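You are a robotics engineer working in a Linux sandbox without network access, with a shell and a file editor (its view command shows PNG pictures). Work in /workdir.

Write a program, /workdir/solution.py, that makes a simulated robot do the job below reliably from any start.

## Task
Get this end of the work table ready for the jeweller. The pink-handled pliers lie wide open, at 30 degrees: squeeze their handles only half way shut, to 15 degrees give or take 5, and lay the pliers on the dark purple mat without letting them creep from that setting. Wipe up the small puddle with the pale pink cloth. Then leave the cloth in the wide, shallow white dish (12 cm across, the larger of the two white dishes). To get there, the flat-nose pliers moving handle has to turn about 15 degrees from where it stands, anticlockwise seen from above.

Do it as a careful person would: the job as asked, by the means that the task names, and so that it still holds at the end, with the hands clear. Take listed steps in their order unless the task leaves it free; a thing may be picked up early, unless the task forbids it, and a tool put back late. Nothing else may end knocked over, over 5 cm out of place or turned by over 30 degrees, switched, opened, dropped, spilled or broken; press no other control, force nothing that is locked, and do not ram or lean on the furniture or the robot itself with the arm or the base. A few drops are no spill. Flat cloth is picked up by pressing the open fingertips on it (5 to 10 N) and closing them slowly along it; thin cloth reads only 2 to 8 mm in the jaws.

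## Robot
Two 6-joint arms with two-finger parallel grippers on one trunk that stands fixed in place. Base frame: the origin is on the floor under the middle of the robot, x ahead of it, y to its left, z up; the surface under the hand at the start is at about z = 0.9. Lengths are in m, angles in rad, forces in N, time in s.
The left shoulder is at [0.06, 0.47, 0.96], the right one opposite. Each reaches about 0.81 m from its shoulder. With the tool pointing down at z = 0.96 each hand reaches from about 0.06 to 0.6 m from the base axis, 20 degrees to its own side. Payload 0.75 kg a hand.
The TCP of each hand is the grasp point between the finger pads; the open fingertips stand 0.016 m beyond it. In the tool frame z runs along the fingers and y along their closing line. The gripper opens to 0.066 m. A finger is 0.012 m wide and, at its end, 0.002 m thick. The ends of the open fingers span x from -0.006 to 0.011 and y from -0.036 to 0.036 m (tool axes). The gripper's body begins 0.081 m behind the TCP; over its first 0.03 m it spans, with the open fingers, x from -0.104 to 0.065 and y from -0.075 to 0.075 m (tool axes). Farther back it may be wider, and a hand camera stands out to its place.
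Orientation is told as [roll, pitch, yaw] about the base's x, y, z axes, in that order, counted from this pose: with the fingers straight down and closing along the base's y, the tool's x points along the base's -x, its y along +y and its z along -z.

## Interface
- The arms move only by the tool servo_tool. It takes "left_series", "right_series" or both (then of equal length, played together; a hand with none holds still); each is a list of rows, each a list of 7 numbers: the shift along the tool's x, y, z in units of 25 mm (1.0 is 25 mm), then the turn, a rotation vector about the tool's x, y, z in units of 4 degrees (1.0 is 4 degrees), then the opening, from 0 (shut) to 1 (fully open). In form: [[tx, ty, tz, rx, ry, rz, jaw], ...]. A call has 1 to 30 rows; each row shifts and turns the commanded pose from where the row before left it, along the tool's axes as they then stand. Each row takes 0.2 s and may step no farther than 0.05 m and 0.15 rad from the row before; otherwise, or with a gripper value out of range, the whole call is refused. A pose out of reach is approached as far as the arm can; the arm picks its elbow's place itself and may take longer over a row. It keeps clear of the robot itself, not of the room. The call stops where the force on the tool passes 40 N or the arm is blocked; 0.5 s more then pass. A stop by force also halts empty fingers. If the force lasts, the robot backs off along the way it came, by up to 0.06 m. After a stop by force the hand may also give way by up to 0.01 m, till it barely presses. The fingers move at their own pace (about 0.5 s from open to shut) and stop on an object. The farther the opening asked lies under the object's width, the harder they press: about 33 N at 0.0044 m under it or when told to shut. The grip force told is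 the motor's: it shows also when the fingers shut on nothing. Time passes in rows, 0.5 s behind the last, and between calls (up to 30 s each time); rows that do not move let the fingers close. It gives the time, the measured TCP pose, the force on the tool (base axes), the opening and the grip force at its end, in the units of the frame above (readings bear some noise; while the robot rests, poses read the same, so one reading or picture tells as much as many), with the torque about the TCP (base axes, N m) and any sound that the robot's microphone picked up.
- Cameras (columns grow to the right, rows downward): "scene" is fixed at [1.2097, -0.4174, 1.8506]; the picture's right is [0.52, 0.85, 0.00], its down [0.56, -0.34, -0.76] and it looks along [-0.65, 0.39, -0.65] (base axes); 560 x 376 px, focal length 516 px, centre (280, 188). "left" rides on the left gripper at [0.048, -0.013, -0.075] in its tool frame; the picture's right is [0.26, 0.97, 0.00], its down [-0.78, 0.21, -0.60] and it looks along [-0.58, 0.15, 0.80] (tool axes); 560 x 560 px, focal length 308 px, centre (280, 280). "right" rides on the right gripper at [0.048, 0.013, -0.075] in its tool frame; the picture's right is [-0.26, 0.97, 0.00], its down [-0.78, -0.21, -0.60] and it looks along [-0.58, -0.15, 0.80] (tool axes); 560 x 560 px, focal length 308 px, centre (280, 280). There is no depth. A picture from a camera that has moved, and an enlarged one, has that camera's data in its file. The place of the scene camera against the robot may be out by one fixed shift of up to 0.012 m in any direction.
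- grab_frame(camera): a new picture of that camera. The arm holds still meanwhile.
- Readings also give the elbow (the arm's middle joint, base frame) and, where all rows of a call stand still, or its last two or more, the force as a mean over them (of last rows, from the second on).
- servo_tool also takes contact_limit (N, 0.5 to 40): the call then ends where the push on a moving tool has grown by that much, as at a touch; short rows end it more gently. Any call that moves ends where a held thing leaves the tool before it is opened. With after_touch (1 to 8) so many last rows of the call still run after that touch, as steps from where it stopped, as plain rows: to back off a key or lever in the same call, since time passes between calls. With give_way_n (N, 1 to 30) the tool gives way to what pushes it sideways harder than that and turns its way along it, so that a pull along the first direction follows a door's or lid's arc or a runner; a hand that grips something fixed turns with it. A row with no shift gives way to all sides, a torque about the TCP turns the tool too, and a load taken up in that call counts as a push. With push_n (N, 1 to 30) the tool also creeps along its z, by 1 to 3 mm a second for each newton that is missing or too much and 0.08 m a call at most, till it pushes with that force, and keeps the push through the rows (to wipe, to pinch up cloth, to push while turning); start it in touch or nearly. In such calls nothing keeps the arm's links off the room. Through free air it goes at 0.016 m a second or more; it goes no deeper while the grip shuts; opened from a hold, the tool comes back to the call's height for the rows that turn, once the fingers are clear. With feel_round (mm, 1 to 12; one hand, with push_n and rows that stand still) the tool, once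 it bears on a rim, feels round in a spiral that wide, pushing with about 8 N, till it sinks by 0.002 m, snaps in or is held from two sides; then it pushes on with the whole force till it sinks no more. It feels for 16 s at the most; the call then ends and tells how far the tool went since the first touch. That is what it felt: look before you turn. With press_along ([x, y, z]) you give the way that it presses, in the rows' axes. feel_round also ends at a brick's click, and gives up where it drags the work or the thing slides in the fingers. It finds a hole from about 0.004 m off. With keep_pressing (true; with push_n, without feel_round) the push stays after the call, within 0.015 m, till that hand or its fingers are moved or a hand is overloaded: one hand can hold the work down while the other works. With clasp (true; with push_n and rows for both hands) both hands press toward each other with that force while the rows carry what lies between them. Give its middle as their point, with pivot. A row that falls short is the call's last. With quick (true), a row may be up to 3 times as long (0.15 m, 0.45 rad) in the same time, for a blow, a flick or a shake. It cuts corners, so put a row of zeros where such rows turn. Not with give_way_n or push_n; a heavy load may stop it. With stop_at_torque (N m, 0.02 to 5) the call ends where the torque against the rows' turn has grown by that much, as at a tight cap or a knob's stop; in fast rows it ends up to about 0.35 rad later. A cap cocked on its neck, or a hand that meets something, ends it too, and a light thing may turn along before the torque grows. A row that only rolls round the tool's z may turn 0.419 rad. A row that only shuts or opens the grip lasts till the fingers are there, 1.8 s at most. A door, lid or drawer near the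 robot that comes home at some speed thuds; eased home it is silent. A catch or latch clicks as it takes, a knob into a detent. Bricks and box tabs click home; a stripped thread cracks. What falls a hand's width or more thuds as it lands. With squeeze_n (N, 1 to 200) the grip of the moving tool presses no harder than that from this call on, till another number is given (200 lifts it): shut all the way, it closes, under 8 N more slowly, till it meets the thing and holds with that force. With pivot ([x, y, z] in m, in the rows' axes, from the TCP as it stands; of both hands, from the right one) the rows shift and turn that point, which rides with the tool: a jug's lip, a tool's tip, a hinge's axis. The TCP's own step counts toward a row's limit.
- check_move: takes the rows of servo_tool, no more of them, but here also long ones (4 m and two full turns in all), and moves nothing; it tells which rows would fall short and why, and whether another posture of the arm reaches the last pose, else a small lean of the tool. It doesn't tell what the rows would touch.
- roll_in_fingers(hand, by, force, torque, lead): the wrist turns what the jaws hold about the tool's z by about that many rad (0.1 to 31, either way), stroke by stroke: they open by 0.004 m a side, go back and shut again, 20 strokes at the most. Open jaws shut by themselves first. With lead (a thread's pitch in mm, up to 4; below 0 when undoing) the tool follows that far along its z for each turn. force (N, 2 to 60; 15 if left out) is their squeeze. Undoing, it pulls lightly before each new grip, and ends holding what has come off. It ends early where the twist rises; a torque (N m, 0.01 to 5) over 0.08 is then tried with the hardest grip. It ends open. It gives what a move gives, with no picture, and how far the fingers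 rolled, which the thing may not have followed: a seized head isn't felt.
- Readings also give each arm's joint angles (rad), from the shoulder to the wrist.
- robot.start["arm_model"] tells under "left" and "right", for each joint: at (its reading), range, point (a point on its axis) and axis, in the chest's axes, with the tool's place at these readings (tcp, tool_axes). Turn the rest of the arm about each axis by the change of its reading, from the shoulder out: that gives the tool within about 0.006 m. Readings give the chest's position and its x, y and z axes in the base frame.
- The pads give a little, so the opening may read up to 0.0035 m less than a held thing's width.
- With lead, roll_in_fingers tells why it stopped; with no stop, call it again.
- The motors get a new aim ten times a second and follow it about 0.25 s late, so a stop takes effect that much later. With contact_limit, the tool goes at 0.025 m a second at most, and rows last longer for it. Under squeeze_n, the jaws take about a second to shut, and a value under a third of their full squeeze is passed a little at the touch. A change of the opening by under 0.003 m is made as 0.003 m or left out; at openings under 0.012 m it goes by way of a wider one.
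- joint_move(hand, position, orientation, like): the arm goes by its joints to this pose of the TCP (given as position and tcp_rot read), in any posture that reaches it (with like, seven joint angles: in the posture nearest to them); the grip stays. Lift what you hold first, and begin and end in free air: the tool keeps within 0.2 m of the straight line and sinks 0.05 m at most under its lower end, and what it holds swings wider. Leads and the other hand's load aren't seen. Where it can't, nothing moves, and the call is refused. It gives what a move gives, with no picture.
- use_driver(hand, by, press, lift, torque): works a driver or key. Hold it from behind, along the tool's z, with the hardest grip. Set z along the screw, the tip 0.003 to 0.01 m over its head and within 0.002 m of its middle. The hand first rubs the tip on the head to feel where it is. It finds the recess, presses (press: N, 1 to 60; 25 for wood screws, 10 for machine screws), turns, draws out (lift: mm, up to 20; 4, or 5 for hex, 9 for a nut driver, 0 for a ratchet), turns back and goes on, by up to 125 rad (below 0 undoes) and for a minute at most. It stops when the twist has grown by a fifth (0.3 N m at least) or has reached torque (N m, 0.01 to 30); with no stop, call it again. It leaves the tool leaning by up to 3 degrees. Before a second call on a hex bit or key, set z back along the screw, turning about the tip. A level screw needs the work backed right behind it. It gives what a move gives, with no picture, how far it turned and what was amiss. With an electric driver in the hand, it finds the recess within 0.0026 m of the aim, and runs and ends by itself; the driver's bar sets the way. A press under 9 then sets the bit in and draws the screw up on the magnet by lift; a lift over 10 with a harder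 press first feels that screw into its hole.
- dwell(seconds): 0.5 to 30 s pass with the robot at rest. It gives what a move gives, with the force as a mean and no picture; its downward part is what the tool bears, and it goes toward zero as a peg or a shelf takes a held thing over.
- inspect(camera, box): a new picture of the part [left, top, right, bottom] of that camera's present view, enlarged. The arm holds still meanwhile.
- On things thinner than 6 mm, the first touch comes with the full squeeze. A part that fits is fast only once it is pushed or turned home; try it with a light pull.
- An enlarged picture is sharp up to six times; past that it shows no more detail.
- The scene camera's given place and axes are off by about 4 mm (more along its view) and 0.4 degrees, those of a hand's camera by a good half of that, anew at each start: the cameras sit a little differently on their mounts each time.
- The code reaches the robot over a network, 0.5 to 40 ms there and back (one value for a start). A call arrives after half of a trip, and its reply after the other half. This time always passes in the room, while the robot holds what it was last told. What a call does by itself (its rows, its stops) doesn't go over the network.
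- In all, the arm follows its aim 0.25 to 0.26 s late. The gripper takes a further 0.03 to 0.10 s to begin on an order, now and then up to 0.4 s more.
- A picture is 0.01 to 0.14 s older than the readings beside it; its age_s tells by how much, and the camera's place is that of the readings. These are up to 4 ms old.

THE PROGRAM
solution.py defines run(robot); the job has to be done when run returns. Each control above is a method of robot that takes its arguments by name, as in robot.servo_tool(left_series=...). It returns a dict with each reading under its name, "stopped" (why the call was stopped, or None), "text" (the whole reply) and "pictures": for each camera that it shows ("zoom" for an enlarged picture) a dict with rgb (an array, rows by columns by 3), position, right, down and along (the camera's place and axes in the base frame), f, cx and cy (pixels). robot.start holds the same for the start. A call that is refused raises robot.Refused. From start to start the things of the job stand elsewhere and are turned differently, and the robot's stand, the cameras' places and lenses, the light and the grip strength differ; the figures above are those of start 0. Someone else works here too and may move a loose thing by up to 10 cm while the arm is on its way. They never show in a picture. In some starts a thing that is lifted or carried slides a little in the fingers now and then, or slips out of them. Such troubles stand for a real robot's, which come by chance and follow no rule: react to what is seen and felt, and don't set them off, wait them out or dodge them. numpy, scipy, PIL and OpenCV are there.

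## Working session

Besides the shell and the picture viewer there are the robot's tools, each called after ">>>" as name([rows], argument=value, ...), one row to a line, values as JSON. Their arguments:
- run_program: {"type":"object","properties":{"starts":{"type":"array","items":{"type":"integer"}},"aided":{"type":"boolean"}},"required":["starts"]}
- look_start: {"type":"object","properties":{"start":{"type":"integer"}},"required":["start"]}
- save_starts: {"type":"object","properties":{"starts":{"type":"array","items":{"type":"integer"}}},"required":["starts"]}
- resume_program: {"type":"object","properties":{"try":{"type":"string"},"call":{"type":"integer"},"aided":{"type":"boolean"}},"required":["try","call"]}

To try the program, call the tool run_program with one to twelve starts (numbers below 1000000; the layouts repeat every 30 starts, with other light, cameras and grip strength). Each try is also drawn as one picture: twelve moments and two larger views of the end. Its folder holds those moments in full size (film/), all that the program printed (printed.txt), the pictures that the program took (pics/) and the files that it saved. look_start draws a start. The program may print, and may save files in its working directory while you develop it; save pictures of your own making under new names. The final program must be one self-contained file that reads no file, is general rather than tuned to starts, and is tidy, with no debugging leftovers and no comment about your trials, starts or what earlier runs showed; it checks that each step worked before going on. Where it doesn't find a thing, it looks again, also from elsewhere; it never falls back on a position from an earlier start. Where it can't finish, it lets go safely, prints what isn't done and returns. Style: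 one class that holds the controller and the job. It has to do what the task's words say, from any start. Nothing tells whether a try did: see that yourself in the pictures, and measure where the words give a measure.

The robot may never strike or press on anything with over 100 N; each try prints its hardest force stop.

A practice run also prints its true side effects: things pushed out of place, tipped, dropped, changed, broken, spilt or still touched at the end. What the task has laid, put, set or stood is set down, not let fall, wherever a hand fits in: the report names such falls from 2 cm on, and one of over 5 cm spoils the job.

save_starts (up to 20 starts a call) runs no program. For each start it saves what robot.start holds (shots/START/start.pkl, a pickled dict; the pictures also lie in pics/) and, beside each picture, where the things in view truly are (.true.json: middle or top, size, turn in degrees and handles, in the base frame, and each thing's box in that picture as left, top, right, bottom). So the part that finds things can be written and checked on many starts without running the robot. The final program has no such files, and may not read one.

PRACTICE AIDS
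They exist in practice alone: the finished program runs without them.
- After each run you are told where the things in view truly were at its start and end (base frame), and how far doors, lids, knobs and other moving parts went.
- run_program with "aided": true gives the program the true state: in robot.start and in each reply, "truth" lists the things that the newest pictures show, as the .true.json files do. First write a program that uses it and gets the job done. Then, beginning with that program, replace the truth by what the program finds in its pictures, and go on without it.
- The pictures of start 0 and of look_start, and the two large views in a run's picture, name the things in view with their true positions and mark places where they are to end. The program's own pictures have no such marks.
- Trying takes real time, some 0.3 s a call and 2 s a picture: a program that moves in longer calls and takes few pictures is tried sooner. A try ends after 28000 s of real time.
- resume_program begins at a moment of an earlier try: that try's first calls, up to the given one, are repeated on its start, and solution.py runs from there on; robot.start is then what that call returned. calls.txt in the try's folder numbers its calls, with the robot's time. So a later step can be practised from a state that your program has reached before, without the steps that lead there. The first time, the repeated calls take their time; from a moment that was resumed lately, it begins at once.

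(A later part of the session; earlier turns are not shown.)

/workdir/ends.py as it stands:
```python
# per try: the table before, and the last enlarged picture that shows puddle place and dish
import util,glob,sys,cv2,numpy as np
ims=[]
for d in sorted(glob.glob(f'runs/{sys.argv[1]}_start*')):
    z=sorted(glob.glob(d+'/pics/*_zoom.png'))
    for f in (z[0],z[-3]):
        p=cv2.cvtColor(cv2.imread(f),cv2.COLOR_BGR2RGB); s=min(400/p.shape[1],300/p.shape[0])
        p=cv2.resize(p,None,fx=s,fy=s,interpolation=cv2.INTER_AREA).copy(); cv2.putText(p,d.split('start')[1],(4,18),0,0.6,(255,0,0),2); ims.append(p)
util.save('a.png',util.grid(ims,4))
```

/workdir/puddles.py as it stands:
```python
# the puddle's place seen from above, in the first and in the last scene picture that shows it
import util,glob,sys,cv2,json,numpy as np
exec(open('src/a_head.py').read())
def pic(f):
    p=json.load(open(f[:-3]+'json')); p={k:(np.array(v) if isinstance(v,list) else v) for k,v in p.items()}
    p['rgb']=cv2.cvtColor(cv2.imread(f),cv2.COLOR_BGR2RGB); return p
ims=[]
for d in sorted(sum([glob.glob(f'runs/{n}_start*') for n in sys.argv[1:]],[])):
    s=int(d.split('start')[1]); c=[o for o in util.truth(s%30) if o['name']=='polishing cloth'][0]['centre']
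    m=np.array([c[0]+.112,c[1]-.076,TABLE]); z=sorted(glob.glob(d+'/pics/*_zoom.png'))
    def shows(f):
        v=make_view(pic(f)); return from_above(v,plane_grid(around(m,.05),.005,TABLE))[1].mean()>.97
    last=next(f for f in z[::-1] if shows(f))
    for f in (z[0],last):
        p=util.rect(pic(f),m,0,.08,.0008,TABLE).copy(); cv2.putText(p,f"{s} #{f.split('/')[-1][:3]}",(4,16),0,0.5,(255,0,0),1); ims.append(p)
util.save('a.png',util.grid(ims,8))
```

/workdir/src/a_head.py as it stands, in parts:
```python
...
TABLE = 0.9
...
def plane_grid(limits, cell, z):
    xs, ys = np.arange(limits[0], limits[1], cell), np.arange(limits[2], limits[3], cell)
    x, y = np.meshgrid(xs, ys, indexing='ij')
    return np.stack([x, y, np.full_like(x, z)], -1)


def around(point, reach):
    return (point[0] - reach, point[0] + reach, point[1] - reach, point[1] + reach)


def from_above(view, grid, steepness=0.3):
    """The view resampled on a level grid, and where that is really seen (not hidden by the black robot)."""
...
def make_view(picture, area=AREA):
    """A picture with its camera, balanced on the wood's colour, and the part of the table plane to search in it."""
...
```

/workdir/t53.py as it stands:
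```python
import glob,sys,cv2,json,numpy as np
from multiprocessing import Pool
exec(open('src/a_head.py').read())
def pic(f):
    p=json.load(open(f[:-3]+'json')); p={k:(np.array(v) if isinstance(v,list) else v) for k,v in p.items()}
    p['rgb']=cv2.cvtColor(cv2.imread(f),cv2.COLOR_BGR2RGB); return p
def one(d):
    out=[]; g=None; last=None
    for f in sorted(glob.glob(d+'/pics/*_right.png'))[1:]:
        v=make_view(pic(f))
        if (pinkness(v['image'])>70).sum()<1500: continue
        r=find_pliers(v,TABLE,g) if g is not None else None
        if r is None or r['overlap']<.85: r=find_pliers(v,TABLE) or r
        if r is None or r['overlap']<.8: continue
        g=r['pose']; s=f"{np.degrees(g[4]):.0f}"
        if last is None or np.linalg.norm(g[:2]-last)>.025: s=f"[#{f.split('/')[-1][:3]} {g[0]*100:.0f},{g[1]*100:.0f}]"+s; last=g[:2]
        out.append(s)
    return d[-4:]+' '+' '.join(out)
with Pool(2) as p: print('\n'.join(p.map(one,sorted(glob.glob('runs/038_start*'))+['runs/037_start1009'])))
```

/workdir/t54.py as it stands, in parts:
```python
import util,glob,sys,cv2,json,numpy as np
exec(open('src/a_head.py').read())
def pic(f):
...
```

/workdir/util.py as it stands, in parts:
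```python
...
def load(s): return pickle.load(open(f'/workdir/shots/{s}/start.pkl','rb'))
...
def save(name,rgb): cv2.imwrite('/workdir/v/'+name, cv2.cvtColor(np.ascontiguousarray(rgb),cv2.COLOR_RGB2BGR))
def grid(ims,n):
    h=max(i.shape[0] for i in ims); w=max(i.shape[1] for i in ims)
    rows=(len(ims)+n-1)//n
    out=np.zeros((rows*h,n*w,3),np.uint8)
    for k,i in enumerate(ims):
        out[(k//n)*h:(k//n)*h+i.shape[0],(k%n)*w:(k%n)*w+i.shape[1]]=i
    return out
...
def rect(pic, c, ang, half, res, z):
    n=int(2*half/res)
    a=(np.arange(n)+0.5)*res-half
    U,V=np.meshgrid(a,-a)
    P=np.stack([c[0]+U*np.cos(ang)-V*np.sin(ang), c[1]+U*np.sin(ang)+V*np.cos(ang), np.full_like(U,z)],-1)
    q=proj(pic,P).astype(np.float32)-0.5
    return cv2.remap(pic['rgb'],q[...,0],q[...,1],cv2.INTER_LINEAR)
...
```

```bash
cd /workdir && sed -i 's/\.mean()>\.97/.mean()>.88/' puddles.py && python3 puddles.py 039 && cp v/a.png v/pud39.png && python3 ends.py 039 && cp v/a.png v/ends39.png && sed -e "s/038_start\*'))+\['runs\/037_start1009'\]/039_start*'))/" t53.py > t55.py && tail -1 t55.py
```

```text
with Pool(2) as p: print('\n'.join(p.map(one,sorted(glob.glob('runs/039_start*')))))
```

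View /workdir/v/pud39.png

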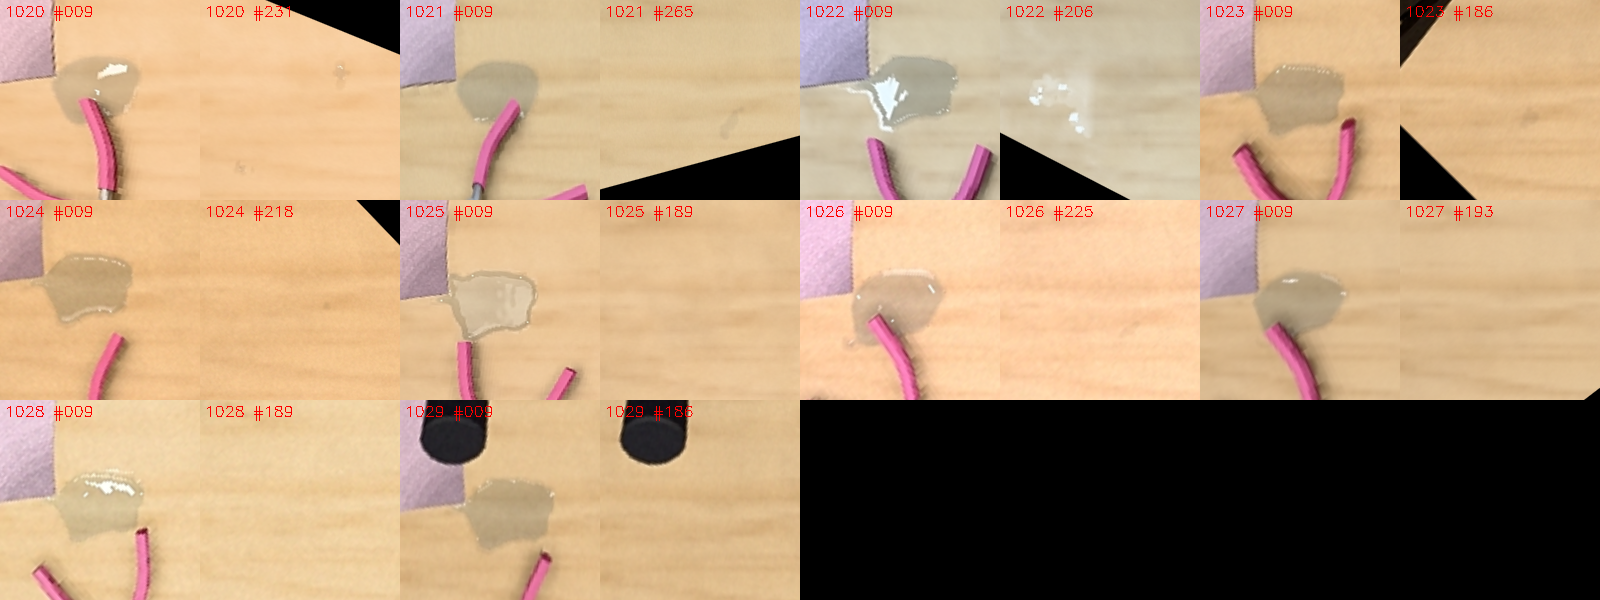

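```bash
cd /workdir && cat > t56.py <<'E'
import util,glob,sys,cv2,json,numpy as np
exec(open('src/a_head.py').read())
def pic(f):
    p=json.load(open(f[:-3]+'json')); p={k:(np.array(v) if isinstance(v,list) else v) for k,v in p.items()}
    p['rgb']=cv2.cvtColor(cv2.imread(f),cv2.COLOR_BGR2RGB); return p
d='runs/039_start1022'; m=np.array([.5,.03,TABLE]); ims=[]
fs=sorted(glob.glob(d+'/pics/*.png'))
for f in fs:
    n=int(f.split('/')[-1][:3])
    if n==9 or n>=165:
        P=pic(f)
        if from_above(make_view(P),plane_grid(around(m,.03),.005,TABLE))[1].mean()<.5: continue
        p=util.rect(P,m,0,.08,.0005,TABLE).copy(); cv2.putText(p,f.split('/')[-1],(4,16),0,0.5,(255,0,0),1); ims.append(p)
util.save('a.png',util.grid(ims,5))
E
python3 t56.py; ls runs/039_start1022/film; sed -n '140,190p' runs/039_start1022/calls.txt | cut -c1-170
```

```text
00_0s.png
01_10s.png
02_28s.png
03_44s.png
04_68s.png
05_88s.png
06_119s.png
07_140s.png
08_183s.png
09_184s.png
10_234s.png
11_263s.png
140 176.2 s servo_tool
141 176.2 s grab_frame
142 176.3 s inspect
143 179.7 s inspect
144 179.7 s grab_frame
145 183.2 s servo_tool
146 183.2 s inspect
147 183.2 s grab_frame
148 183.4 s grab_frame
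149 183.8 s grab_frame
150 184.6 s servo_tool
151 187.7 s servo_tool
152 187.7 s grab_frame
153 187.8 s inspect
154 191.7 s servo_tool
155 191.7 s grab_frame
156 198.3 s servo_tool
157 199.7 s servo_tool
158 201.0 s servo_tool
159 209.9 s servo_tool
160 212.2 s servo_tool
161 213.8 s servo_tool
162 216.5 s servo_tool
163 220.2 s servo_tool
164 222.3 s servo_tool
165 224.2 s servo_tool
166 229.2 s servo_tool
167 234.1 s servo_tool
168 238.8 s servo_tool
169 241.3 s servo_tool
170 243.1 s servo_tool
171 243.8 s servo_tool
172 244.6 s servo_tool
173 244.6 s inspect
174 248.0 s servo_tool
175 248.7 s servo_tool
176 248.7 s inspect
177 252.0 s servo_tool
178 252.7 s servo_tool
179 253.7 s servo_tool
180 255.6 s servo_tool
181 256.9 s servo_tool
182 258.4 s servo_tool
183 262.4 s servo_tool
184 262.4 s inspect
185 262.8 s inspect
186 263.2 s inspect
```

View /workdir/v/a.png

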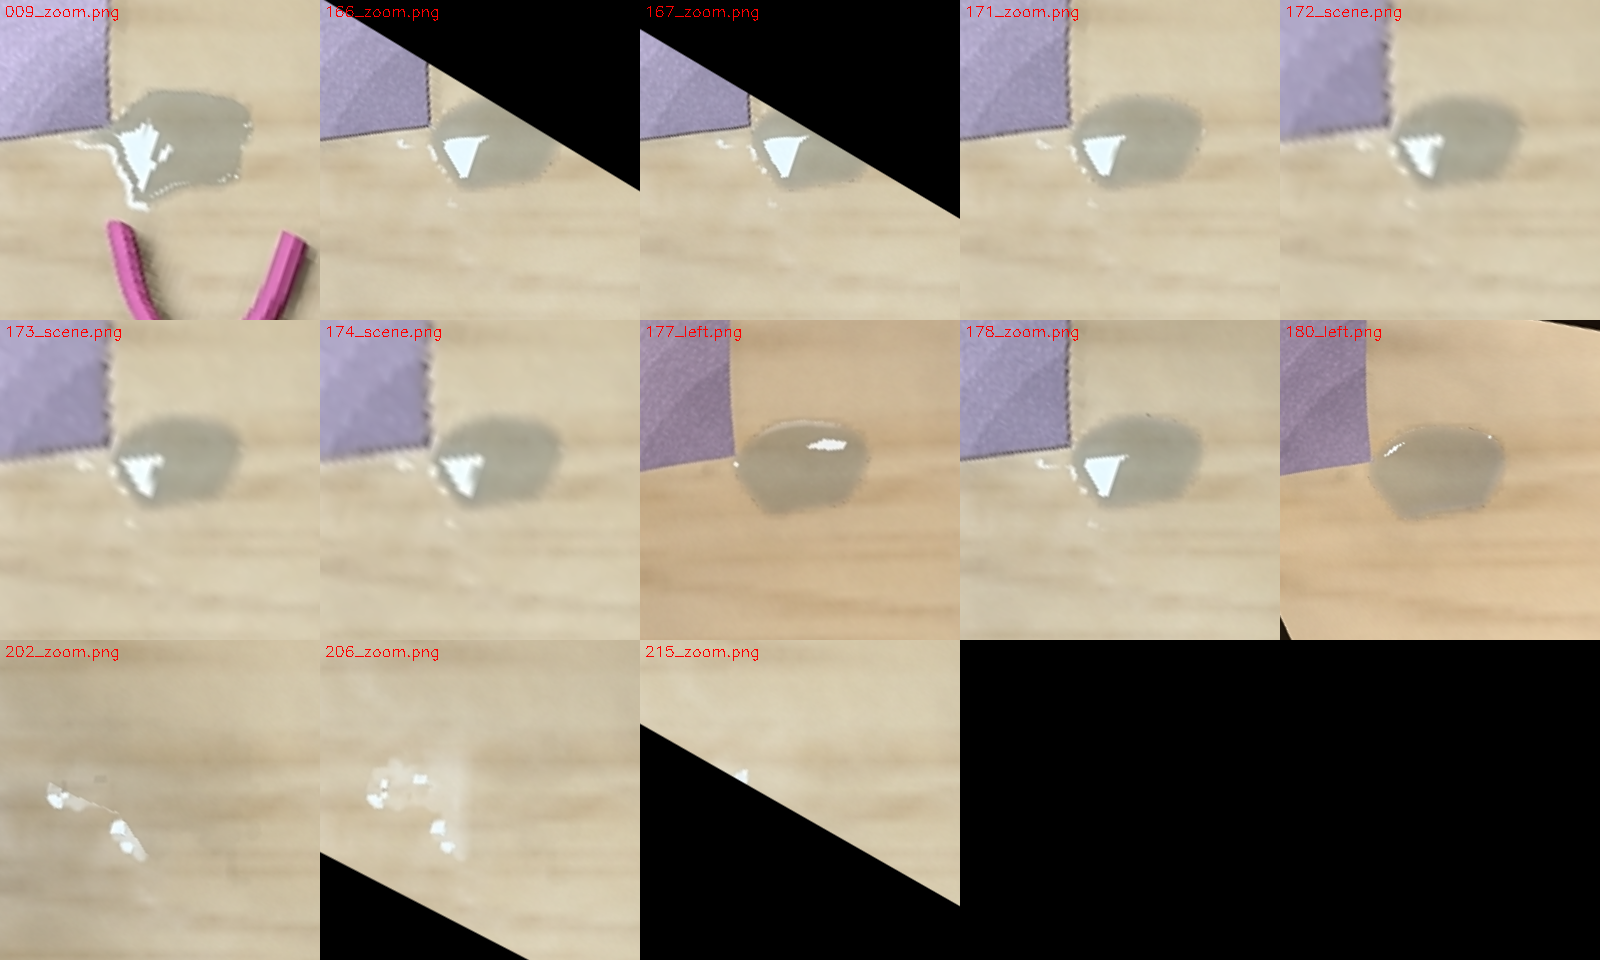

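View /workdir/runs/039_start1022/film.png

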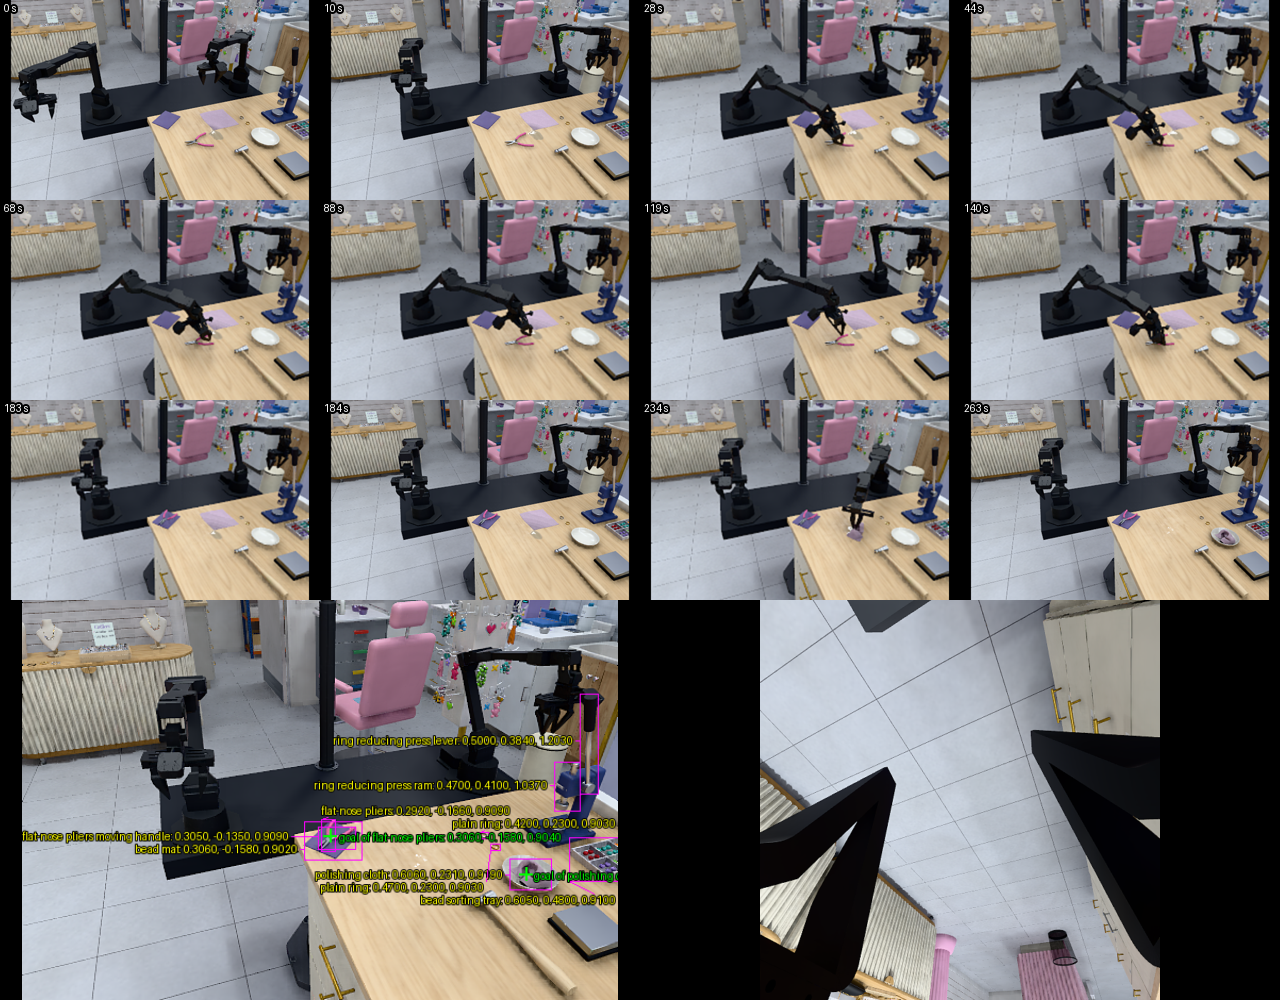

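```bash
cd /workdir && ls -la src && cat final.py mk.sh && grep -n "def " solution.py
```

```text
total 100
drwxr-xr-x  2 agent agent  4096 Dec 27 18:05 .
drwxr-xr-x 10 agent agent  4096 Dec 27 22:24 ..
-rw-r--r--  1 agent agent 31342 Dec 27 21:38 a_head.py
-rw-r--r--  1 agent agent 22357 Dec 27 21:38 b_core.py
-rw-r--r--  1 agent agent 14995 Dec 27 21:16 c_pliers.py
-rw-r--r--  1 agent agent  8959 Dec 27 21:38 d_cloth.py
-rw-r--r--  1 agent agent  2568 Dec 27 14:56 dev.py
-rw-r--r--  1 agent agent  3069 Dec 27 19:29 e_job.py
"""Build the final solution.py: the sources without their logging lines."""
import re
text=''.join(open(f'/workdir/src/{n}.py').read() for n in ('a_head','b_core','c_pliers','d_cloth','e_job'))
text=''.join(l for l in text.splitlines(True) if not re.match(r'\s*(self\.log\(|show\(self|self\.ckpt\()',l))
open('/workdir/solution.py','w').write(text)
compile(text,'solution.py','exec')
print(len(text.splitlines()),'lines; longest',max(map(len,text.splitlines())))
cd /workdir; cat src/a_head.py src/b_core.py src/c_pliers.py $( [ -f src/d_cloth.py ] && echo src/d_cloth.py ) $( [ -f src/e_job.py ] && echo src/e_job.py ) src/dev.py exp.py > solution.py; python3 -m py_compile solution.py
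60:def other(hand):
64:def turn(vector):
68:def rotvec(matrix):
72:def wrap(angle):
76:def heading(angle):
80:def bearing(vector):
84:def unit(vector):
88:def at_height(point, z):
92:def aim(yaw, lean=0.0, toward=0.0):
97:def swing_and_yaw(axes):
104:def project(view, points):
111:def onto_plane(view, pixels, z):
118:def plane_grid(limits, cell, z):
124:def around(point, reach):
128:def from_above(view, grid, steepness=0.3):
139:def blur(values, sigma, mask=None):
151:def grow(mask, cells):
157:def pattern(image, seen):
166:def grip_lines(pliers):
175:def tube(line):
184:def grip_solids(pliers):
188:def shank_solids(pliers):
192:def outline(view, solids, corner, shape):
201:def fit_outline(view, cover, seen, solids_of, guess, spread, blurs):
213:    def drawn(parameters):
228:def make_view(picture, area=AREA):
252:def pinkness(image):
258:def find_pliers(view, base=TABLE, guess=None):
288:    def pliers_of(state):
306:def shifted(view, rotation, shift):
310:def match_to_map(view, scene_views, search, heaped):
313:    def flat(source):
367:def mount_error(view, width):
387:def span_across_grips(opening, along):
394:def box(low, high):
398:def blobs(mask):
405:def tints(image):
411:def cloth_colour(image):
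416:def grip_or_mat_colour(image):
421:def spread_out(view, mask, z, cell=0.002):
428:def blurs_for(view, point):
433:def find_mat(view, guess=None):
467:def find_cloth(view, base=TABLE):
484:def cloth_overlap(view, cloth):
494:def wetness(view, limits):
509:def find_puddle(view):
527:def find_drops(view, middle):
536:def dish_solid(x, y, scale=1.0):
541:def find_dish(view, near=None):
567:def cloth_in_dish(view, dish):
578:def find_press(view):
596:def find_table(view):
604:def find_room(view, shoulders):
615:def inside_mat(mat, points):
621:def pliers_middle(pliers):
628:    def __init__(self, robot):
652:    def note(self, reply):
656:    def reading(self, hand):
660:    def width(self, hand):
663:    def pose(self, hand):
668:    def for_motors(self, hand, position, axes):
672:    def outward(self, hand, position):
675:    def between(self, hand, start, end, step):
689:    def play(self, hand, poses, jaws=None, **options):
715:    def go(self, hand, position, axes, step=0.03, **options):
719:    def nudge(self, hand, shift, rotation=np.eye(3), step=0.02, **options):
725:    def settle(self, hand, position, axes, within=0.0015):
734:    def sink(self, hand, position, axes):
745:    def set_jaw(self, hand, opening, rows=1, **options):
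749:    def ease_jaw(self, hand, opening):
755:    def glide(self, hand, position, axes):
768:    def pushing(self, hand, force):
772:    def slide(self, hand, points, force, step=0.008):
786:    def arm_balls(self, hand, position, axes):
802:    def clearance(self, hand, balls):
809:    def strain(self, hand, position, axes):
820:    def within_reach(self, hand, position, axes):
829:    def stance(self, hand, points, grip=TIP * UP, most=40, yaw=None):
845:    def tucked(self, hand, outward, height=0.2):
848:    def waypoints(self, hand, ends):
860:    def travel(self, hand, position, axes, step=0.035):
865:    def route(self, hand, position, axes, step=0.035):
867:        def gap(pose):
870:        def length(a, b):
898:    def holds_nothing(self, hand):
901:    def resting_pose(self, hand):
913:    def park(self, hand):
923:    def rise(self, hand, height):
930:    def touch_down(self, hand, surface, force=3.0):
943:    def scene_view(self, point=None, reach=0.1):
955:    def hand_view(self, hand):
968:    def correct(self, hand, view, better):
976:    def look(self, hand):
996:    def viewpoint(self, hand, point, distance, yaw=None):
1005:    def nearer_hand(self, point):
1008:    def views(self, near):
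1024:    def seek(self, name, finder, near=None):
1035:    def surface_under(self, pliers):
1038:    def see_pliers(self, hand, matched=True):
1055:    def view_pliers(self, hand, yaw):
1067:    def plan_setting(self, hand):
1082:    def plan_grip(self, hand):
1101:    def plan_laying(self, hand, position, axes):
1117:    def close_in(self, hand, plan, opening):
1158:    def squeeze_pliers(self, hand):
1183:    def spread_pliers(self, hand):
1194:    def draw_pliers_nearer(self, hand):
1213:    def see_mat(self, hand):
1222:    def carry_pliers(self, hand):
1237:    def move_to_mat(self, hand):
1259:    def pliers_on_mat(self):
1263:    def tend_pliers(self):
1286:    def check_pliers(self):
1295:    def holder(self):
1298:    def whole_cloth(self, view, near=None):
1309:    def upright_over(self, hand, spot):
1313:    def pinch_cloth(self, hand):
1343:    def hanging_point(self, spot, height, axes):
1347:    def hang_over(self, hand, spot):
1356:    def put_cloth_down(self, hand, spot):
1368:    def put_cloth_aside(self):
1375:    def take_cloth(self, hand):
1387:    def wiping_stance(self, hand, wet):
1390:    def wipe(self, hand, wet):
1407:    def drops(self, view):
1410:    def dry_table(self):
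1431:    def near_dish(self, view):
1435:    def hang_over_dish(self, hand):
1451:    def stow_cloth(self):
1464:    def cloth_stowed(self):
1465:        def judge(view):
1474:    def survey(self):
1493:    def survey_again(self):
1506:    def let_go(self):
1514:    def work(self):
1534:def run(robot):
```

```bash
cd /workdir && cat src/d_cloth.py src/e_job.py && sed -n 1,58p solution.py && sed -n 490,536p solution.py && sed -n 765,785p solution.py
```

```text
    # ---- the cloth

    def holder(self):
        return next((hand for hand in HANDS if not self.holds_nothing(hand)), None)

    def whole_cloth(self, view, near=None):
        """The cloth in a view that shows most of its edge, on whatever it lies; or None."""
        area = np.array([self.area[0] + MARGIN, REACH[0] + 0.08, self.area[2] + MARGIN, REACH[1] + 0.08])
        if near is not None:
            area = np.clip(around(near, 0.19), area[[0, 0, 2, 2]], area[[1, 1, 3, 3]])
        view = dict(view, area=area)
        cloth = find_cloth(view)
        if cloth is not None and self.dish is not None and np.linalg.norm(cloth['middle'] - self.dish) < DISH_RADIUS:
            cloth = find_cloth(view, self.dish[2])
        self.log('   cloth', cloth and (cloth['middle'] * 1000, round(cloth['shown'], 2), round(cloth['height'] * 1000)), TC(self))
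        return cloth if cloth is not None and cloth['shown'] > 0.6 else None

    def upright_over(self, hand, spot):
        """The cost and the tool axes for taking up or putting down the cloth at a spot."""
        return self.stance(hand, [spot + 0.01 * UP, spot + HANG * UP], most=60)

    def pinch_cloth(self, hand):
        """Press the open fingertips on the middle of the cloth, shut them slowly and lift it."""
        self.rise(hand, 0.08)
        self.set_jaw(hand, OPENING)
        for distance in (0.16, 0.22, 0.19):
            spot = self.cloth['middle']
            self.travel(hand, *self.viewpoint(hand, spot, distance))
            self.cloth = self.whole_cloth(self.look(hand), spot) or self.whole_cloth(self.map[-1], spot) or self.cloth
            if hand in self.located and np.linalg.norm(self.cloth['middle'] - spot) < 0.04:
                break
        spot = self.cloth['middle']
        axes = self.upright_over(hand, spot)[1]
        if axes is None:
            return
        hover = spot + (0.025 + self.cloth['height']) * UP - TIP * axes[:, 2]
        self.travel(hand, hover, axes, step=0.02)
        self.settle(hand, hover, axes, 0.004)
        overlap = cloth_overlap(self.hand_view(hand), self.cloth)
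        self.log('   overlap', round(overlap, 2), TC(self))
        show(self, hand, 'hover')
        if overlap < 0.6:
            self.rise(hand, 0.1)
            return
        heaped = self.cloth['height'] > 0.02
        self.fold = 0.0 if heaped else FOLD
        if heaped:
            self.set_jaw(hand, 0.046)
        self.touch_down(hand, spot[2])
        self.play(hand, [self.command[hand]] * 4, **self.pushing(hand, 7))
        self.set_jaw(hand, 0.0, rows=12, **self.pushing(hand, 7))
        show(self, hand, 'pinched')
        self.rise(hand, HANG + TIP)
        show(self, hand, 'lifted')

    def hanging_point(self, spot, height, axes):
        """Where the TCP is when the cloth hangs over a spot from fingertips at this height."""
        return spot + height * UP - TIP * axes[:, 2] + self.fold * heading(swing_and_yaw(axes)[1])

    def hang_over(self, hand, spot):
        """Bring the hanging cloth over a spot."""
        axes = self.upright_over(hand, spot)[1]
        if axes is None:
            raise RuntimeError(f'the {hand} hand cannot reach {np.round(spot[:2], 2)}')
        position = self.hanging_point(spot, HANG, axes)
        if not self.travel(hand, position, axes, step=0.025):
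            self.settle(hand, position, axes, 0.004)

    def put_cloth_down(self, hand, spot):
        """Lower the hanging cloth till it lies in a heap, let it go and draw the hand back."""
        above, axes = self.pose(hand)
        position = self.hanging_point(spot, 0.034, axes)
        self.go(hand, position, axes, step=0.008)
        self.settle(hand, position, axes, 0.004)
        show(self, hand, 'lowered')
        self.set_jaw(hand, 0.04, rows=6)
        self.nudge(hand, -0.03 * axes[:, 2], step=0.008)
        self.go(hand, above, axes, step=0.015)
        self.cloth = dict(self.cloth, middle=spot)
        self.park(hand)

    def put_cloth_aside(self):
        """Free the hand that holds the cloth, if one does."""
        if self.holder():
            self.hang_over(self.holder(), self.room)
        if self.holder():
            self.put_cloth_down(self.holder(), self.room)

    def take_cloth(self, hand):
        """Get the cloth into this hand, by way of the other hand and the table if need be."""
        for _ in range(8):
            if self.holder() == hand:
                return
            self.put_cloth_aside()
            self.cloth = self.seek('cloth', self.whole_cloth, self.cloth and self.cloth['middle'])
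            spot = self.cloth['middle']
            bearable = 1.1 if np.linalg.norm(spot - self.room) > 0.04 else np.inf
            self.pinch_cloth(hand if self.upright_over(hand, spot)[0] < bearable else self.nearer_hand(spot))
        raise RuntimeError('the cloth cannot be picked up')

    def wiping_stance(self, hand, wet):
        return self.stance(hand, [wet.mean(0) + 0.026 * heading(k * np.pi / 2) for k in range(4)], most=48)

    def wipe(self, hand, wet):
        """Set the cloth down beside the wet place, slide it in and rub in circles."""
        middle, axes = wet.mean(0), self.wiping_stance(hand, wet)[1]
        if axes is None:
            raise RuntimeError('the puddle is out of reach')
        side = bearing(self.cloth['middle'] - middle)
        start = middle + 0.075 * heading(side)
        self.travel(hand, start + HANG * UP - TIP * axes[:, 2], axes, step=0.02)
        if self.holder() and not self.go(hand, start + 0.02 * UP - TIP * axes[:, 2], axes, step=0.01):
            self.touch_down(hand, TABLE)
            if self.pose(hand)[0][2] < TABLE - 0.005:
                raise RuntimeError('there is no table under the cloth')
            show(self, hand, 'wipe start')
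            circles = [middle + (0.018 if k < 8 else 0.03) * heading(side + np.pi + k * np.pi / 4) for k in range(19)]
            self.slide(hand, circles + [middle + 0.03 * heading(side)], 4)
            show(self, hand, 'wipe end')
        self.rise(hand, HANG + TIP)
        self.cloth = dict(self.cloth, middle=start)

    def drops(self, view):
        return find_drops(view, self.puddle.mean(0))

    def dry_table(self):
        """Wipe up the puddle, and again what a look shows to be left of it."""
        self.survey_again()
        wet = self.puddle
        for wipes in range(1, 5):
            costs = {hand: self.wiping_stance(hand, wet)[0] for hand in HANDS}
            stower = self.nearer_hand(self.dish)
            hand = stower if costs[stower] < 0.7 else min(HANDS, key=costs.get)
            self.log('wipe costs', costs)
            self.take_cloth(hand)
            self.wipe(hand, wet)
            wet = None
            if self.holder() == stower:
                self.hang_over(stower, self.room)
                wet = self.drops(self.scene_view(self.puddle.mean(0), 0.17))
            if wet is None:
                self.put_cloth_aside()
                wet = self.seek('place of the puddle', self.drops, self.puddle.mean(0))
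            self.log('DROPS', len(wet) * 0.04, wet.mean(0) * 1000 if len(wet) else '')
            if len(wet) < DROPS * wipes:
                return
        raise RuntimeError('the table is still wet')

    def near_dish(self, view):
        dish = find_dish(view, self.dish)
        self.log('   dish', None if dish is None else dish * 1000, TD(self))
        return dish

    def hang_over_dish(self, hand):
        """Bring the cloth over the dish, following that if it has been moved; tells whether it hangs there."""
        for _ in range(4):
            self.hang_over(hand, self.dish)
            aimed, seen = self.dish, self.near_dish(self.scene_view(self.dish, 0.19))
            if seen is None:
                self.hang_over(hand, self.room)
                seen = self.near_dish(self.scene_view(aimed, 0.19))
                if seen is None:
                    return False
                self.hang_over(hand, seen)
            self.dish = seen
            if np.linalg.norm(seen - aimed) < 0.012 or not self.holder():
                break
        return self.holder() == hand

    def stow_cloth(self):
        """Lay the cloth in the dish, till a look with the hands clear shows it there."""
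        for _ in range(5):
            hand = self.nearer_hand(self.dish)
            self.take_cloth(hand)
            laid = self.hang_over_dish(hand)
            if laid:
                self.put_cloth_down(hand, self.dish)
            self.put_cloth_aside()
            if self.cloth_stowed() and laid:
                return
        raise RuntimeError('the cloth does not lie well in the dish')

    def cloth_stowed(self):
        def judge(view):
            dish = self.near_dish(view)
            return None if dish is None else (dish, cloth_in_dish(view, dish))

        self.dish, inside = self.seek('dish', judge, self.dish)
        self.log('STOWED', inside, TC(self))
        return inside

    # ---- the job

    def survey(self):
        """Draw the arms in, map the table and find the press, which the arms have to keep clear of."""
        self.area = find_table(self.map[0])
        for hand in HANDS:
            self.park(hand)
            self.set_jaw(hand, OPENING)
        self.map = [self.scene_view()]
        self.map.append(self.scene_view(MIDDLE, 0.26))
        self.puddle = find_puddle(self.map[1])
        press = find_press(self.map[0])
        for outward in (-0.9, -0.4, -0.1, -0.6):
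            if press is None:
                self.travel('left', self.tucked('left', outward, 0.24)[0], aim(outward, 0.2, outward))
                press = find_press(self.look('left'))
        if press is None:
            raise RuntimeError('the press, which stands in the way of the left arm, cannot be found')
        self.obstacles = np.vstack([np.linspace(*rod, 10) for rod in PRESS_RODS]) + np.r_[press, 0]
        self.log('press', press * 1000)
        self.park('left')

    def survey_again(self):
        """With the pliers out of the way, map the table anew and find the puddle, the dish and room for the cloth."""
        for hand in HANDS:
            self.park(hand)
        self.map[1:] = [self.scene_view(MIDDLE, 0.26)]
        self.room = find_room(self.scene_view(), list(self.shoulder.values()))
        puddle = find_puddle(self.map[1])
        if puddle is not None:
            self.puddle = puddle
        elif self.puddle is None:
            self.puddle = self.seek('puddle', find_puddle)
        self.dish = self.seek('dish', find_dish)
        self.log('puddle', self.puddle.mean(0) * 1000, len(self.puddle) * 0.04, 'dish', self.dish * 1000, 'room', self.room * 1000)

    def let_go(self):
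        """Set down what a hand holds and draw the hands up."""
        for hand in HANDS:
            if not self.holds_nothing(hand):
                self.touch_down(hand, TABLE)
                self.ease_jaw(hand, 0.031)
            self.rise(hand, 0.15)

    def work(self):
        """Take the steps in their order, each of which checks its result, and tell what is left undone."""
        steps = [(self.tend_pliers, 'laying the pliers half shut on the mat'),
                 (self.dry_table, 'wiping up the puddle'),
                 (self.stow_cloth, 'leaving the cloth in the dish'),
                 (self.check_pliers, 'making sure that the pliers still lie half shut on the mat')]
        try:
            self.survey()
            while steps:
                self.ckpt(steps[0][0].__name__)
                steps[0][0]()
                steps.pop(0)
            for hand in HANDS:
                self.park(hand)
        except Exception as trouble:
            self.log(__import__('traceback').format_exc())
            print(f'Stopped: {trouble}. Not done: {"; ".join(name for _, name in steps) or "drawing the arms in"}.')
            self.let_go()
        else:
            print('Done: the pliers lie half shut on the mat, the table is dry and the cloth is in the dish.')


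def run(robot):
    Job(robot).work()
"""Half shut the pliers and lay them on the mat, wipe up the puddle, leave the cloth in the dish.

All places are kept in the frame of a table map made from the scene camera. The hands' cameras are
matched to that map, which tells how far each hand truly stands from where its motors say it is.
"""
import heapq

import cv2
import numpy as np
from scipy import ndimage
from scipy.spatial.transform import Rotation

TABLE = 0.9
AREA = (0.2, 0.86, -0.56, 0.6)          # the part of the table plane that is searched: x and y limits
MARGIN = 0.04                           # how far beyond the table's edge it reaches
MIDDLE = np.array([0.47, 0.0, TABLE])   # the middle of what the hands reach
REACH = (0.7, 0.36)                     # no hand can work on the table beyond this x or y
UP = np.array([0.0, 0.0, 1.0])
WOOD = np.array([215.0, 185.0, 140.0], np.float32)   # every picture is balanced to this wood colour

# The robot.
HANDS = ('left', 'right')
DOWN = np.diag([-1.0, 1.0, -1.0])
OPENING = 0.066
JAW_STEP = 0.0031                       # the least change of the opening that the fingers follow
TIP = 0.016                             # fingertips beyond the TCP
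PAD = np.array([0.002, 0.0, 0.011])     # middle of the part of the pads that meets a grip lying on the table
PAD_EDGE = np.array([0.008, 0.0, 0.012])   # its edge on the camera's side
STRETCH = 0.59                          # shoulder to wrist, at most
# Balls (x, y, z, radius) that hold the gripper, in the tool's frame.
HAND_BALLS = np.array([[0, 0.045, -0.105, 0.04], [0, -0.045, -0.105, 0.04], [0.035, 0.04, -0.095, 0.033],
                       [0.035, -0.04, -0.095, 0.033], [-0.075, 0, -0.105, 0.035], [-0.06, 0, -0.145, 0.035],
                       [0.008, 0.04, -0.05, 0.028], [0.008, -0.04, -0.05, 0.028], [0, 0, -0.155, 0.045]])

# The pliers: the middle line of one grip when they are shut, from the pivot toward the grip's end.
GRIP_LINE = np.array([[18.5, 8.4], [30.0, 13.8], [44.0, 19.3], [58.0, 21.4], [87.6, 22.2]]) / 1000
GRIP_HALF_WIDTH = 0.0043
# The middle of a grip's bend (x, y), and the bearing at which it lies between the pads.
HOLD = np.array([0.0447, 0.016, 0.232])
PLIERS_HALF_HEIGHT = 0.005
HALF_SHUT = np.radians(15)
LEEWAY = np.radians(3.2)                # of the five degrees allowed, what may be used up as seen by a camera
CARRY = 0.033                           # how high over the table they are carried

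MAT = np.array([0.13, 0.10, 0.004])
CLOTH = 0.147
HANG = 0.125                            # height of the fingertips at which the pinched cloth hangs clear of the dish
FOLD = 0.013                            # how far toward the arm the middle of a cloth hangs that was pinched up flat
WET = 0.028                             # the least wetness, as measured below, of a wet place
DROPS = 10                              # so many wet points, 2 mm apart, are no more than a drop or two
DISH_RADIUS, DISH_HEIGHT = 0.061, 0.021

# The ring press, from the foot of its ram: its blue boxes (base, column, head) and rods of balls that hold all of it.
PRESS_BOXES = np.array([[[-0.05, -0.055, 0], [0.05, 0.1, 0.018]], [[-0.018, 0.052, 0], [0.018, 0.092, 0.185]],
                        [[-0.019, -0.02, 0.125], [0.019, 0.09, 0.185]]])
PRESS_RODS = np.array([[[0, 0.072, 0.02, 0.028], [0, 0.072, 0.165, 0.028]], [[0, 0, 0.02, 0.03], [0, 0, 0.165, 0.028]],
                       [[0.03, 0.025, 0.162, 0.012], [0.03, -0.063, 0.405, 0.016]]])

    expected = cv2.fillConvexPoly(np.zeros(flat.shape, np.uint8), corners, 1) > 0
    return (flat & expected & seen).sum() / (((flat | expected) & seen).sum() + 1)


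def wetness(view, limits):
    """Points of the table, how much darker and less yellow than the wood round them they look, and which are bare.
    The grain, which is darker and more yellow, cancels out."""
    grid = plane_grid(limits, 0.002, TABLE)
    image, seen = from_above(view, grid)
    red, blue = tints(image)
    woody = seen & (red > 1.03) & (red < 1.3) & (blue > 0.66) & (blue < 0.92)
    glints = seen & (image[..., 1] > WOOD[1]) & (red < 1.1) & (blue > 0.8) & (blue < 1.02)
    glints &= ~grow(grow(glints & ~woody, -4), 8)
    bare = grow(woody | glints, -4)
    level = np.log(blue) - 0.4 * np.log(image[..., 1] + 4)
    dry = bare & ~grow(level - blur(level, 20, bare) > 0.03, 2)
    return grid, blur(np.minimum(level - blur(level, 12, dry), 0.12), 1.0, bare) * bare, bare


def find_puddle(view):
    """The points of the table that the puddle covers, or None. Unlike a shadow, it has dry wood round most of it.
    The table's right end is left out, as the shaded wooden side below it looks wet."""
    near, far, right, left = view['area']
    grid, wet, bare = wetness(view, (near + 0.05, min(far, REACH[0]), right + 0.14, min(left, REACH[1])))
    best, points = 0.6, None
    for level in (WET, 1.7 * WET):
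        dry = np.pad(bare & (wet < 0.7 * level), 7)
        for part in blobs(grow(grow(grow(wet > level, 3), -8), 5)):
            border = grow(np.pad(part, 7), 7) & ~grow(np.pad(part, 7), 3)
            area = part.sum() * 0.002 ** 2
            even = (wet[part] > 0.9 * level).mean() * (1 - 0.5 * (wet[part] > 0.119).mean())
            score = dry[border].mean() * even * min(1.0, area / 0.0016) ** 2 * (area < 0.008)
            if score > best:
                best, points = score, grid[part]
    return points


def find_drops(view, middle):
    """The points that are still wet round a place on the table; None if the place doesn't show well."""
    grid, wet, bare = wetness(view, around(middle, 0.15))
    distance = np.linalg.norm(grid - middle, axis=-1)
    if bare[distance < 0.04].mean() < 0.85:
        return None
    return grid[grow(grow(wet > 1.2 * WET, -1), 1) & (distance < 0.08)]


def dish_solid(x, y, scale=1.0):
                return stopped
        return None

    def pushing(self, hand, force):
        """The options of a move during which the hand bears straight down with this force."""
        return {'push_n': force, 'press_along': (self.command[hand][1].T @ -UP).tolist()}

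    def slide(self, hand, points, force, step=0.008):
        """Draw the fingertips over the table through these points, bearing down on it."""
        position, axes = self.pose(hand)
        way = np.vstack([position + TIP * axes[:, 2], *points]) * [1, 1, 0]
        shifts = [p - way[0] for a, b in zip(way, way[1:])
                  for p in np.linspace(a, b, 2 + int(np.linalg.norm(b - a) / step))[1:]]
        for part in np.array_split(np.diff([np.zeros(3)] + shifts, axis=0), len(shifts) // 30 + 1):
            position, axes = self.command[hand]
            if self.play(hand, [(position + shift, axes) for shift in np.cumsum(part, 0)], **self.pushing(hand, force)):
                return False
        return True

    # ---- planning
```

```bash
cd /workdir && cat src/dev.py; cat exp.py; cat exp_full.py; cat lg.sh; sed -n 226,252p solution.py; sed -n 940,1032p solution.py
```

```text
import pickle as _pk
np.set_printoptions(precision=1, suppress=True, linewidth=200)
_LOG = []
_TXT = open('dev.txt', 'w')
def _log(self, *a):
    print(f"[{self.state['time_s']:.0f}s #{len(_LOG)}]", *a, file=_TXT, flush=True)
Job.log = _log
class _Rec:
    def __init__(s, r): s.r = r; s.start = r.start; s.Refused = r.Refused; _LOG.append(('start', {}, dict(r.start)))
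    def __getattr__(s, n):
        def f(**k):
            rep = getattr(s.r, n)(**k); _LOG.append((n, k, rep))
            if rep.get('stopped'): print('      STOP', len(_LOG) - 1, n, rep['stopped'], file=_TXT, flush=True)
            return rep
        return f
def T(job, name, key='centre'):
    for n, k, rep in reversed(_LOG):
        for o in rep.get('truth', []):
            if o['name'] == name and key in o: return o
def show(job, h, tag=''):
    p, R = job.pose(h); sw, yaw = swing_and_yaw(R); s = job.state
    m = T(job, 'flat-nose pliers moving handle'); b = T(job, 'flat-nose pliers')
    job.log(tag, 'p', p * 1000, 'swing', np.degrees(sw[:2]), 'yaw %.1f' % np.degrees(yaw), 'F', s[h + '_ft_force'], 'w %.1f g %.1f' % (job.width(h) * 1000, s[h + '_grip_force']),
            '' if m is None or b is None else f"TRUE piv {m['pivot']} open {m['now']} yaw {b['yaw']} tilt {b['tilt']}")
def pl(p): return 'None' if p is None else f"{p[0] * [1000, 1000, 1000, 57.3, 57.3]} q={p[1]:.2f}"
def _ckpt(self, name):
    self.log('CKPT', name, 'call', len(_LOG) - 1)
    _pk.dump({k: v for k, v in self.__dict__.items() if k != 'robot'}, open(f'ckpt_{name}.pkl', 'wb'))
Job.ckpt = _ckpt
def resumed(robot, run, name):
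    j = Job(robot); st = dict(robot.start)
    j.__dict__.update(_pk.load(open(f'/workdir/runs/{run}/ckpt_{name}.pkl', 'rb'))); j.state.update(st)
    return j
def C(j):
    c = T(j, 'polishing cloth')
    return {k: c[k] for k in c if k not in ('name', 'box', 'corners')}
def run(robot):
    try:
        main(_Rec(robot))
    finally:
        _pk.dump(_LOG, open('log.pkl', 'wb'))
def TP(j):
    m = T(j, 'flat-nose pliers moving handle'); b = T(j, 'flat-nose pliers')
    return '' if m is None or b is None else f"TRUE {m['pivot']} open {m['now']} yaw {b['yaw']} tilt {b['tilt']}"
def TM(j):
    m = T(j, 'bead mat', 'yaw')
    return '' if m is None else f"TRUE {m.get('centre') or m.get('top')} {m['yaw']}"
def TC(j):
    m = T(j, 'polishing cloth', 'name')
    return '' if m is None else f"TRUE {m.get('centre') or m.get('top')} {m.get('size')}"
def TD(j):
    m = T(j, 'drip dish', 'name')
    return '' if m is None else f"TRUE {m.get('centre') or m.get('top')}"
def main(robot):
    Job(robot).work()
def main(robot):
    Job(robot).work()
# compact log view: lg.sh RUN [from-pattern]
sed -E -e 's/np.float64\(([-0-9.e]*)\)/\1/g' -e 's/array\((\[[^]]*\])\)/\1/g' -e 's/ F \[[^]]*\]//' -e 's/  */ /g' -e 's/\[ /[/g' -e 's/^\[[0-9]*s /[/' runs/$1/dev.txt | awk -v p="${2:-.}" '$0~p{f=1} f' | grep -v "touch:\|close_in\|sink\|squeezed\|glide"


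def make_view(picture, area=AREA):
    """A picture with its camera, balanced on the wood's colour, and the part of the table plane to search in it."""
    axes = np.stack([picture[name] for name in ('right', 'down', 'along')], 1)
    view = {'position': np.array(picture['position'], float), 'axes': turn(rotvec(axes)), 'f': picture['f'],
            'centre': np.array([picture['cx'], picture['cy']]) - 0.5, 'area': area}
    image = cv2.GaussianBlur(picture['rgb'].astype(np.float32), (0, 0), 0.7)
    rows, columns = np.mgrid[0:image.shape[0]:4, 0:image.shape[1]:4]
    x, y, _ = np.moveaxis(onto_plane(view, np.stack([columns, rows], -1), TABLE), -1, 0)
    colours = image[::4, ::4][(x > area[0]) & (x < area[1]) & (y > area[2]) & (y < area[3])]
    r, g, b = colours.T
    woody = colours[(r > 1.13 * b) & (g > 1.09 * b) & (r > 0.98 * g) & (r > 90)]
    if len(woody) > 100:
        # A bright picture cuts off the red of wood and cloth; there it is reckoned from the green.
        wood, uncut = np.median(woody, 0), woody[woody[:, 0] < 248]
        redness = np.median(uncut[:, 0] / uncut[:, 1]) if len(uncut) > 100 else WOOD[0] / WOOD[1]
        r, g, b = cv2.split(image)
        cut = (r > 250) & ((g < 243) | (b < 0.85 * g) | (wood[1] > 238))
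        image[cut, 0] = np.maximum(r, redness * g)[cut]
        image *= WOOD / [wood[0] if wood[0] < 248 else max(wood[0], redness * wood[1]), wood[1], wood[2]]
    view['image'] = image
    view['hidden'] = grow(grow(image.max(2) < 58, -1), 5).astype(np.uint8)
    return view


def pinkness(image):

    # ---- pictures

    def scene_view(self, point=None, reach=0.1):
        """A new picture from the scene camera, enlarged round a point if one is given."""
        if point is None:
            return make_view(self.note(self.robot.grab_frame(camera='scene'))['pictures']['scene'], self.area)
        whole = self.map[0]
        corners = project(whole, [point + [a * reach, b * reach, 0] for a in (-1, 1) for b in (-1, 1)])[0]
        size = np.array(whole['image'].shape[1::-1])
        low = np.clip(corners.min(0), 0, size - 40)
        high = np.clip(corners.max(0), low + 40, size)
        reply = self.note(self.robot.inspect(camera='scene', box=[int(v) for v in (*low, *high)]))
        return make_view(reply['pictures']['zoom'], self.area)

    def hand_view(self, hand):
        """A new picture from a hand's camera, posed by the readings and the known errors."""
        view = make_view(self.note(self.robot.grab_frame(camera=hand))['pictures'][hand], self.area)
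        position, axes = self.reading(hand)
        view.update(position=axes.T @ (view['position'] - position), axes=axes.T @ view['axes'])
        if hand not in self.mount and self.width(hand) > 0.04:
            shift = mount_error(view, self.width(hand))
            if shift is not None:
                self.mount[hand] = shift
        position, axes = self.pose(hand)
        return dict(view, position=position + axes @ (view['position'] + self.mount.get(hand, 0.0)),
                    axes=axes @ view['axes'])

    def correct(self, hand, view, better):
        """Take the better pose of a hand's camera as a measure of that hand's error."""
        position, axes = self.pose(hand)
        rotation = better['axes'] @ view['axes'].T
        read_position, read_axes = self.reading(hand)
        self.error[hand] = (turn(rotvec(rotation @ axes @ read_axes.T)),
                            better['position'] + rotation @ (position - view['position']) - read_position)

    def look(self, hand):
        """A hand's picture, matched to the map where that gives a sure and plausible match."""
        view = self.hand_view(hand)
        height = view['position'][2] - TABLE
        ahead = onto_plane(view, view['centre'] * [1, 0.7], TABLE)
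        self.map[2:] = self.map[2:][-2:] + [self.scene_view(at_height(ahead, TABLE), min(0.04 + height, 0.25))]
        better, likeness = match_to_map(view, self.map, 0.024 if hand in self.located else 0.056,
                                        self.cloth is not None and self.cloth['height'] > 0.02)
        before = self.error[hand]
        self.correct(hand, view, better)
        rotation, shift = self.error[hand]
        sure = likeness > 0.56 and np.linalg.norm(rotvec(rotation)) < 0.22 and (abs(shift) < [0.045, 0.045, 0.02]).all()
        if hand in self.located and likeness < 0.7:
            sure &= np.linalg.norm(rotvec(rotation @ before[0].T)) < 0.08 and np.linalg.norm(shift - before[1]) < 0.018
        if not sure:
            self.error[hand] = before
            return view
        self.located.add(hand)
        return better

    def viewpoint(self, hand, point, distance, yaw=None):
        """A pose, at about this yaw if one is given, whose camera sees a point over and between the fingertips."""
        for farther in (0.0, 0.05, 0.12):
            sight = np.array([0.035 - 0.4 * (distance + farther), 0, distance + farther])
            axes = self.stance(hand, [point], sight, 48, yaw)[1]
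            if axes is not None:
                return point - axes @ sight, axes
        raise RuntimeError(f'the {hand} hand cannot get a view of {np.round(point[:2], 2)}')

    def nearer_hand(self, point):
        return min(HANDS, key=lambda hand: np.linalg.norm(point[:3] - self.shoulder[hand]))

    def views(self, near):
        """Ever more pictures: from the scene camera, then with the arms out of its way, then from the hands."""
        for moved in ((), HANDS):
            for hand in moved:
                self.park(hand)
            if near is not None:
                yield self.scene_view(at_height(near, TABLE), 0.17)
            yield self.scene_view()
        points = [[x, y, TABLE] for x in (0.4, 0.56) for y in (-0.28, -0.1, 0.08, 0.26)]
        for point in np.array(points if near is None else [at_height(near, TABLE)] + points):
            hand = self.nearer_hand(point)
            self.rise(hand, 0.08)
            self.set_jaw(hand, OPENING)
            self.travel(hand, *self.viewpoint(hand, point, 0.2))
            yield self.look(hand)

    def seek(self, name, finder, near=None):
        """Look for a thing, with both hands free, till the finder has it."""
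        for view in self.views(near):
            found = finder(view)
            if found is not None:
                return found
        raise RuntimeError(f'the {name} cannot be found')
```

```bash
cd /workdir && python3 - <<'E'
import cv2,util,numpy as np
ims=[]
for f in ['pics/202_zoom.png','pics/206_zoom.png','film/10_234s.png','film/11_263s.png']:
    p=cv2.cvtColor(cv2.imread('runs/039_start1022/'+f),cv2.COLOR_BGR2RGB); print(p.shape)
    if 'film' in f:
        h,w=p.shape[:2]; p=p[int(.45*h):int(.85*h),int(.55*w):int(.95*w)]
    s=780/p.shape[1]; ims.append(cv2.resize(p,None,fx=s,fy=s,interpolation=cv2.INTER_CUBIC))
util.save('a.png',util.grid(ims,2))
E
(timeout 560 python3 t55.py > t55.out 2>&1 &) ; ls -d runs/*/ | sed 's/_start.*//' | uniq -c | tail -15
```

```text
(376, 560, 3)
(376, 560, 3)
(400, 640, 3)
(400, 640, 3)
      2 runs/022
      2 runs/023
     10 runs/024
      8 runs/028
      9 runs/029
      3 runs/030
      2 runs/031
     10 runs/032
     12 runs/033
      4 runs/034
      3 runs/035
      6 runs/036
     10 runs/037
     10 runs/038
     10 runs/039
```

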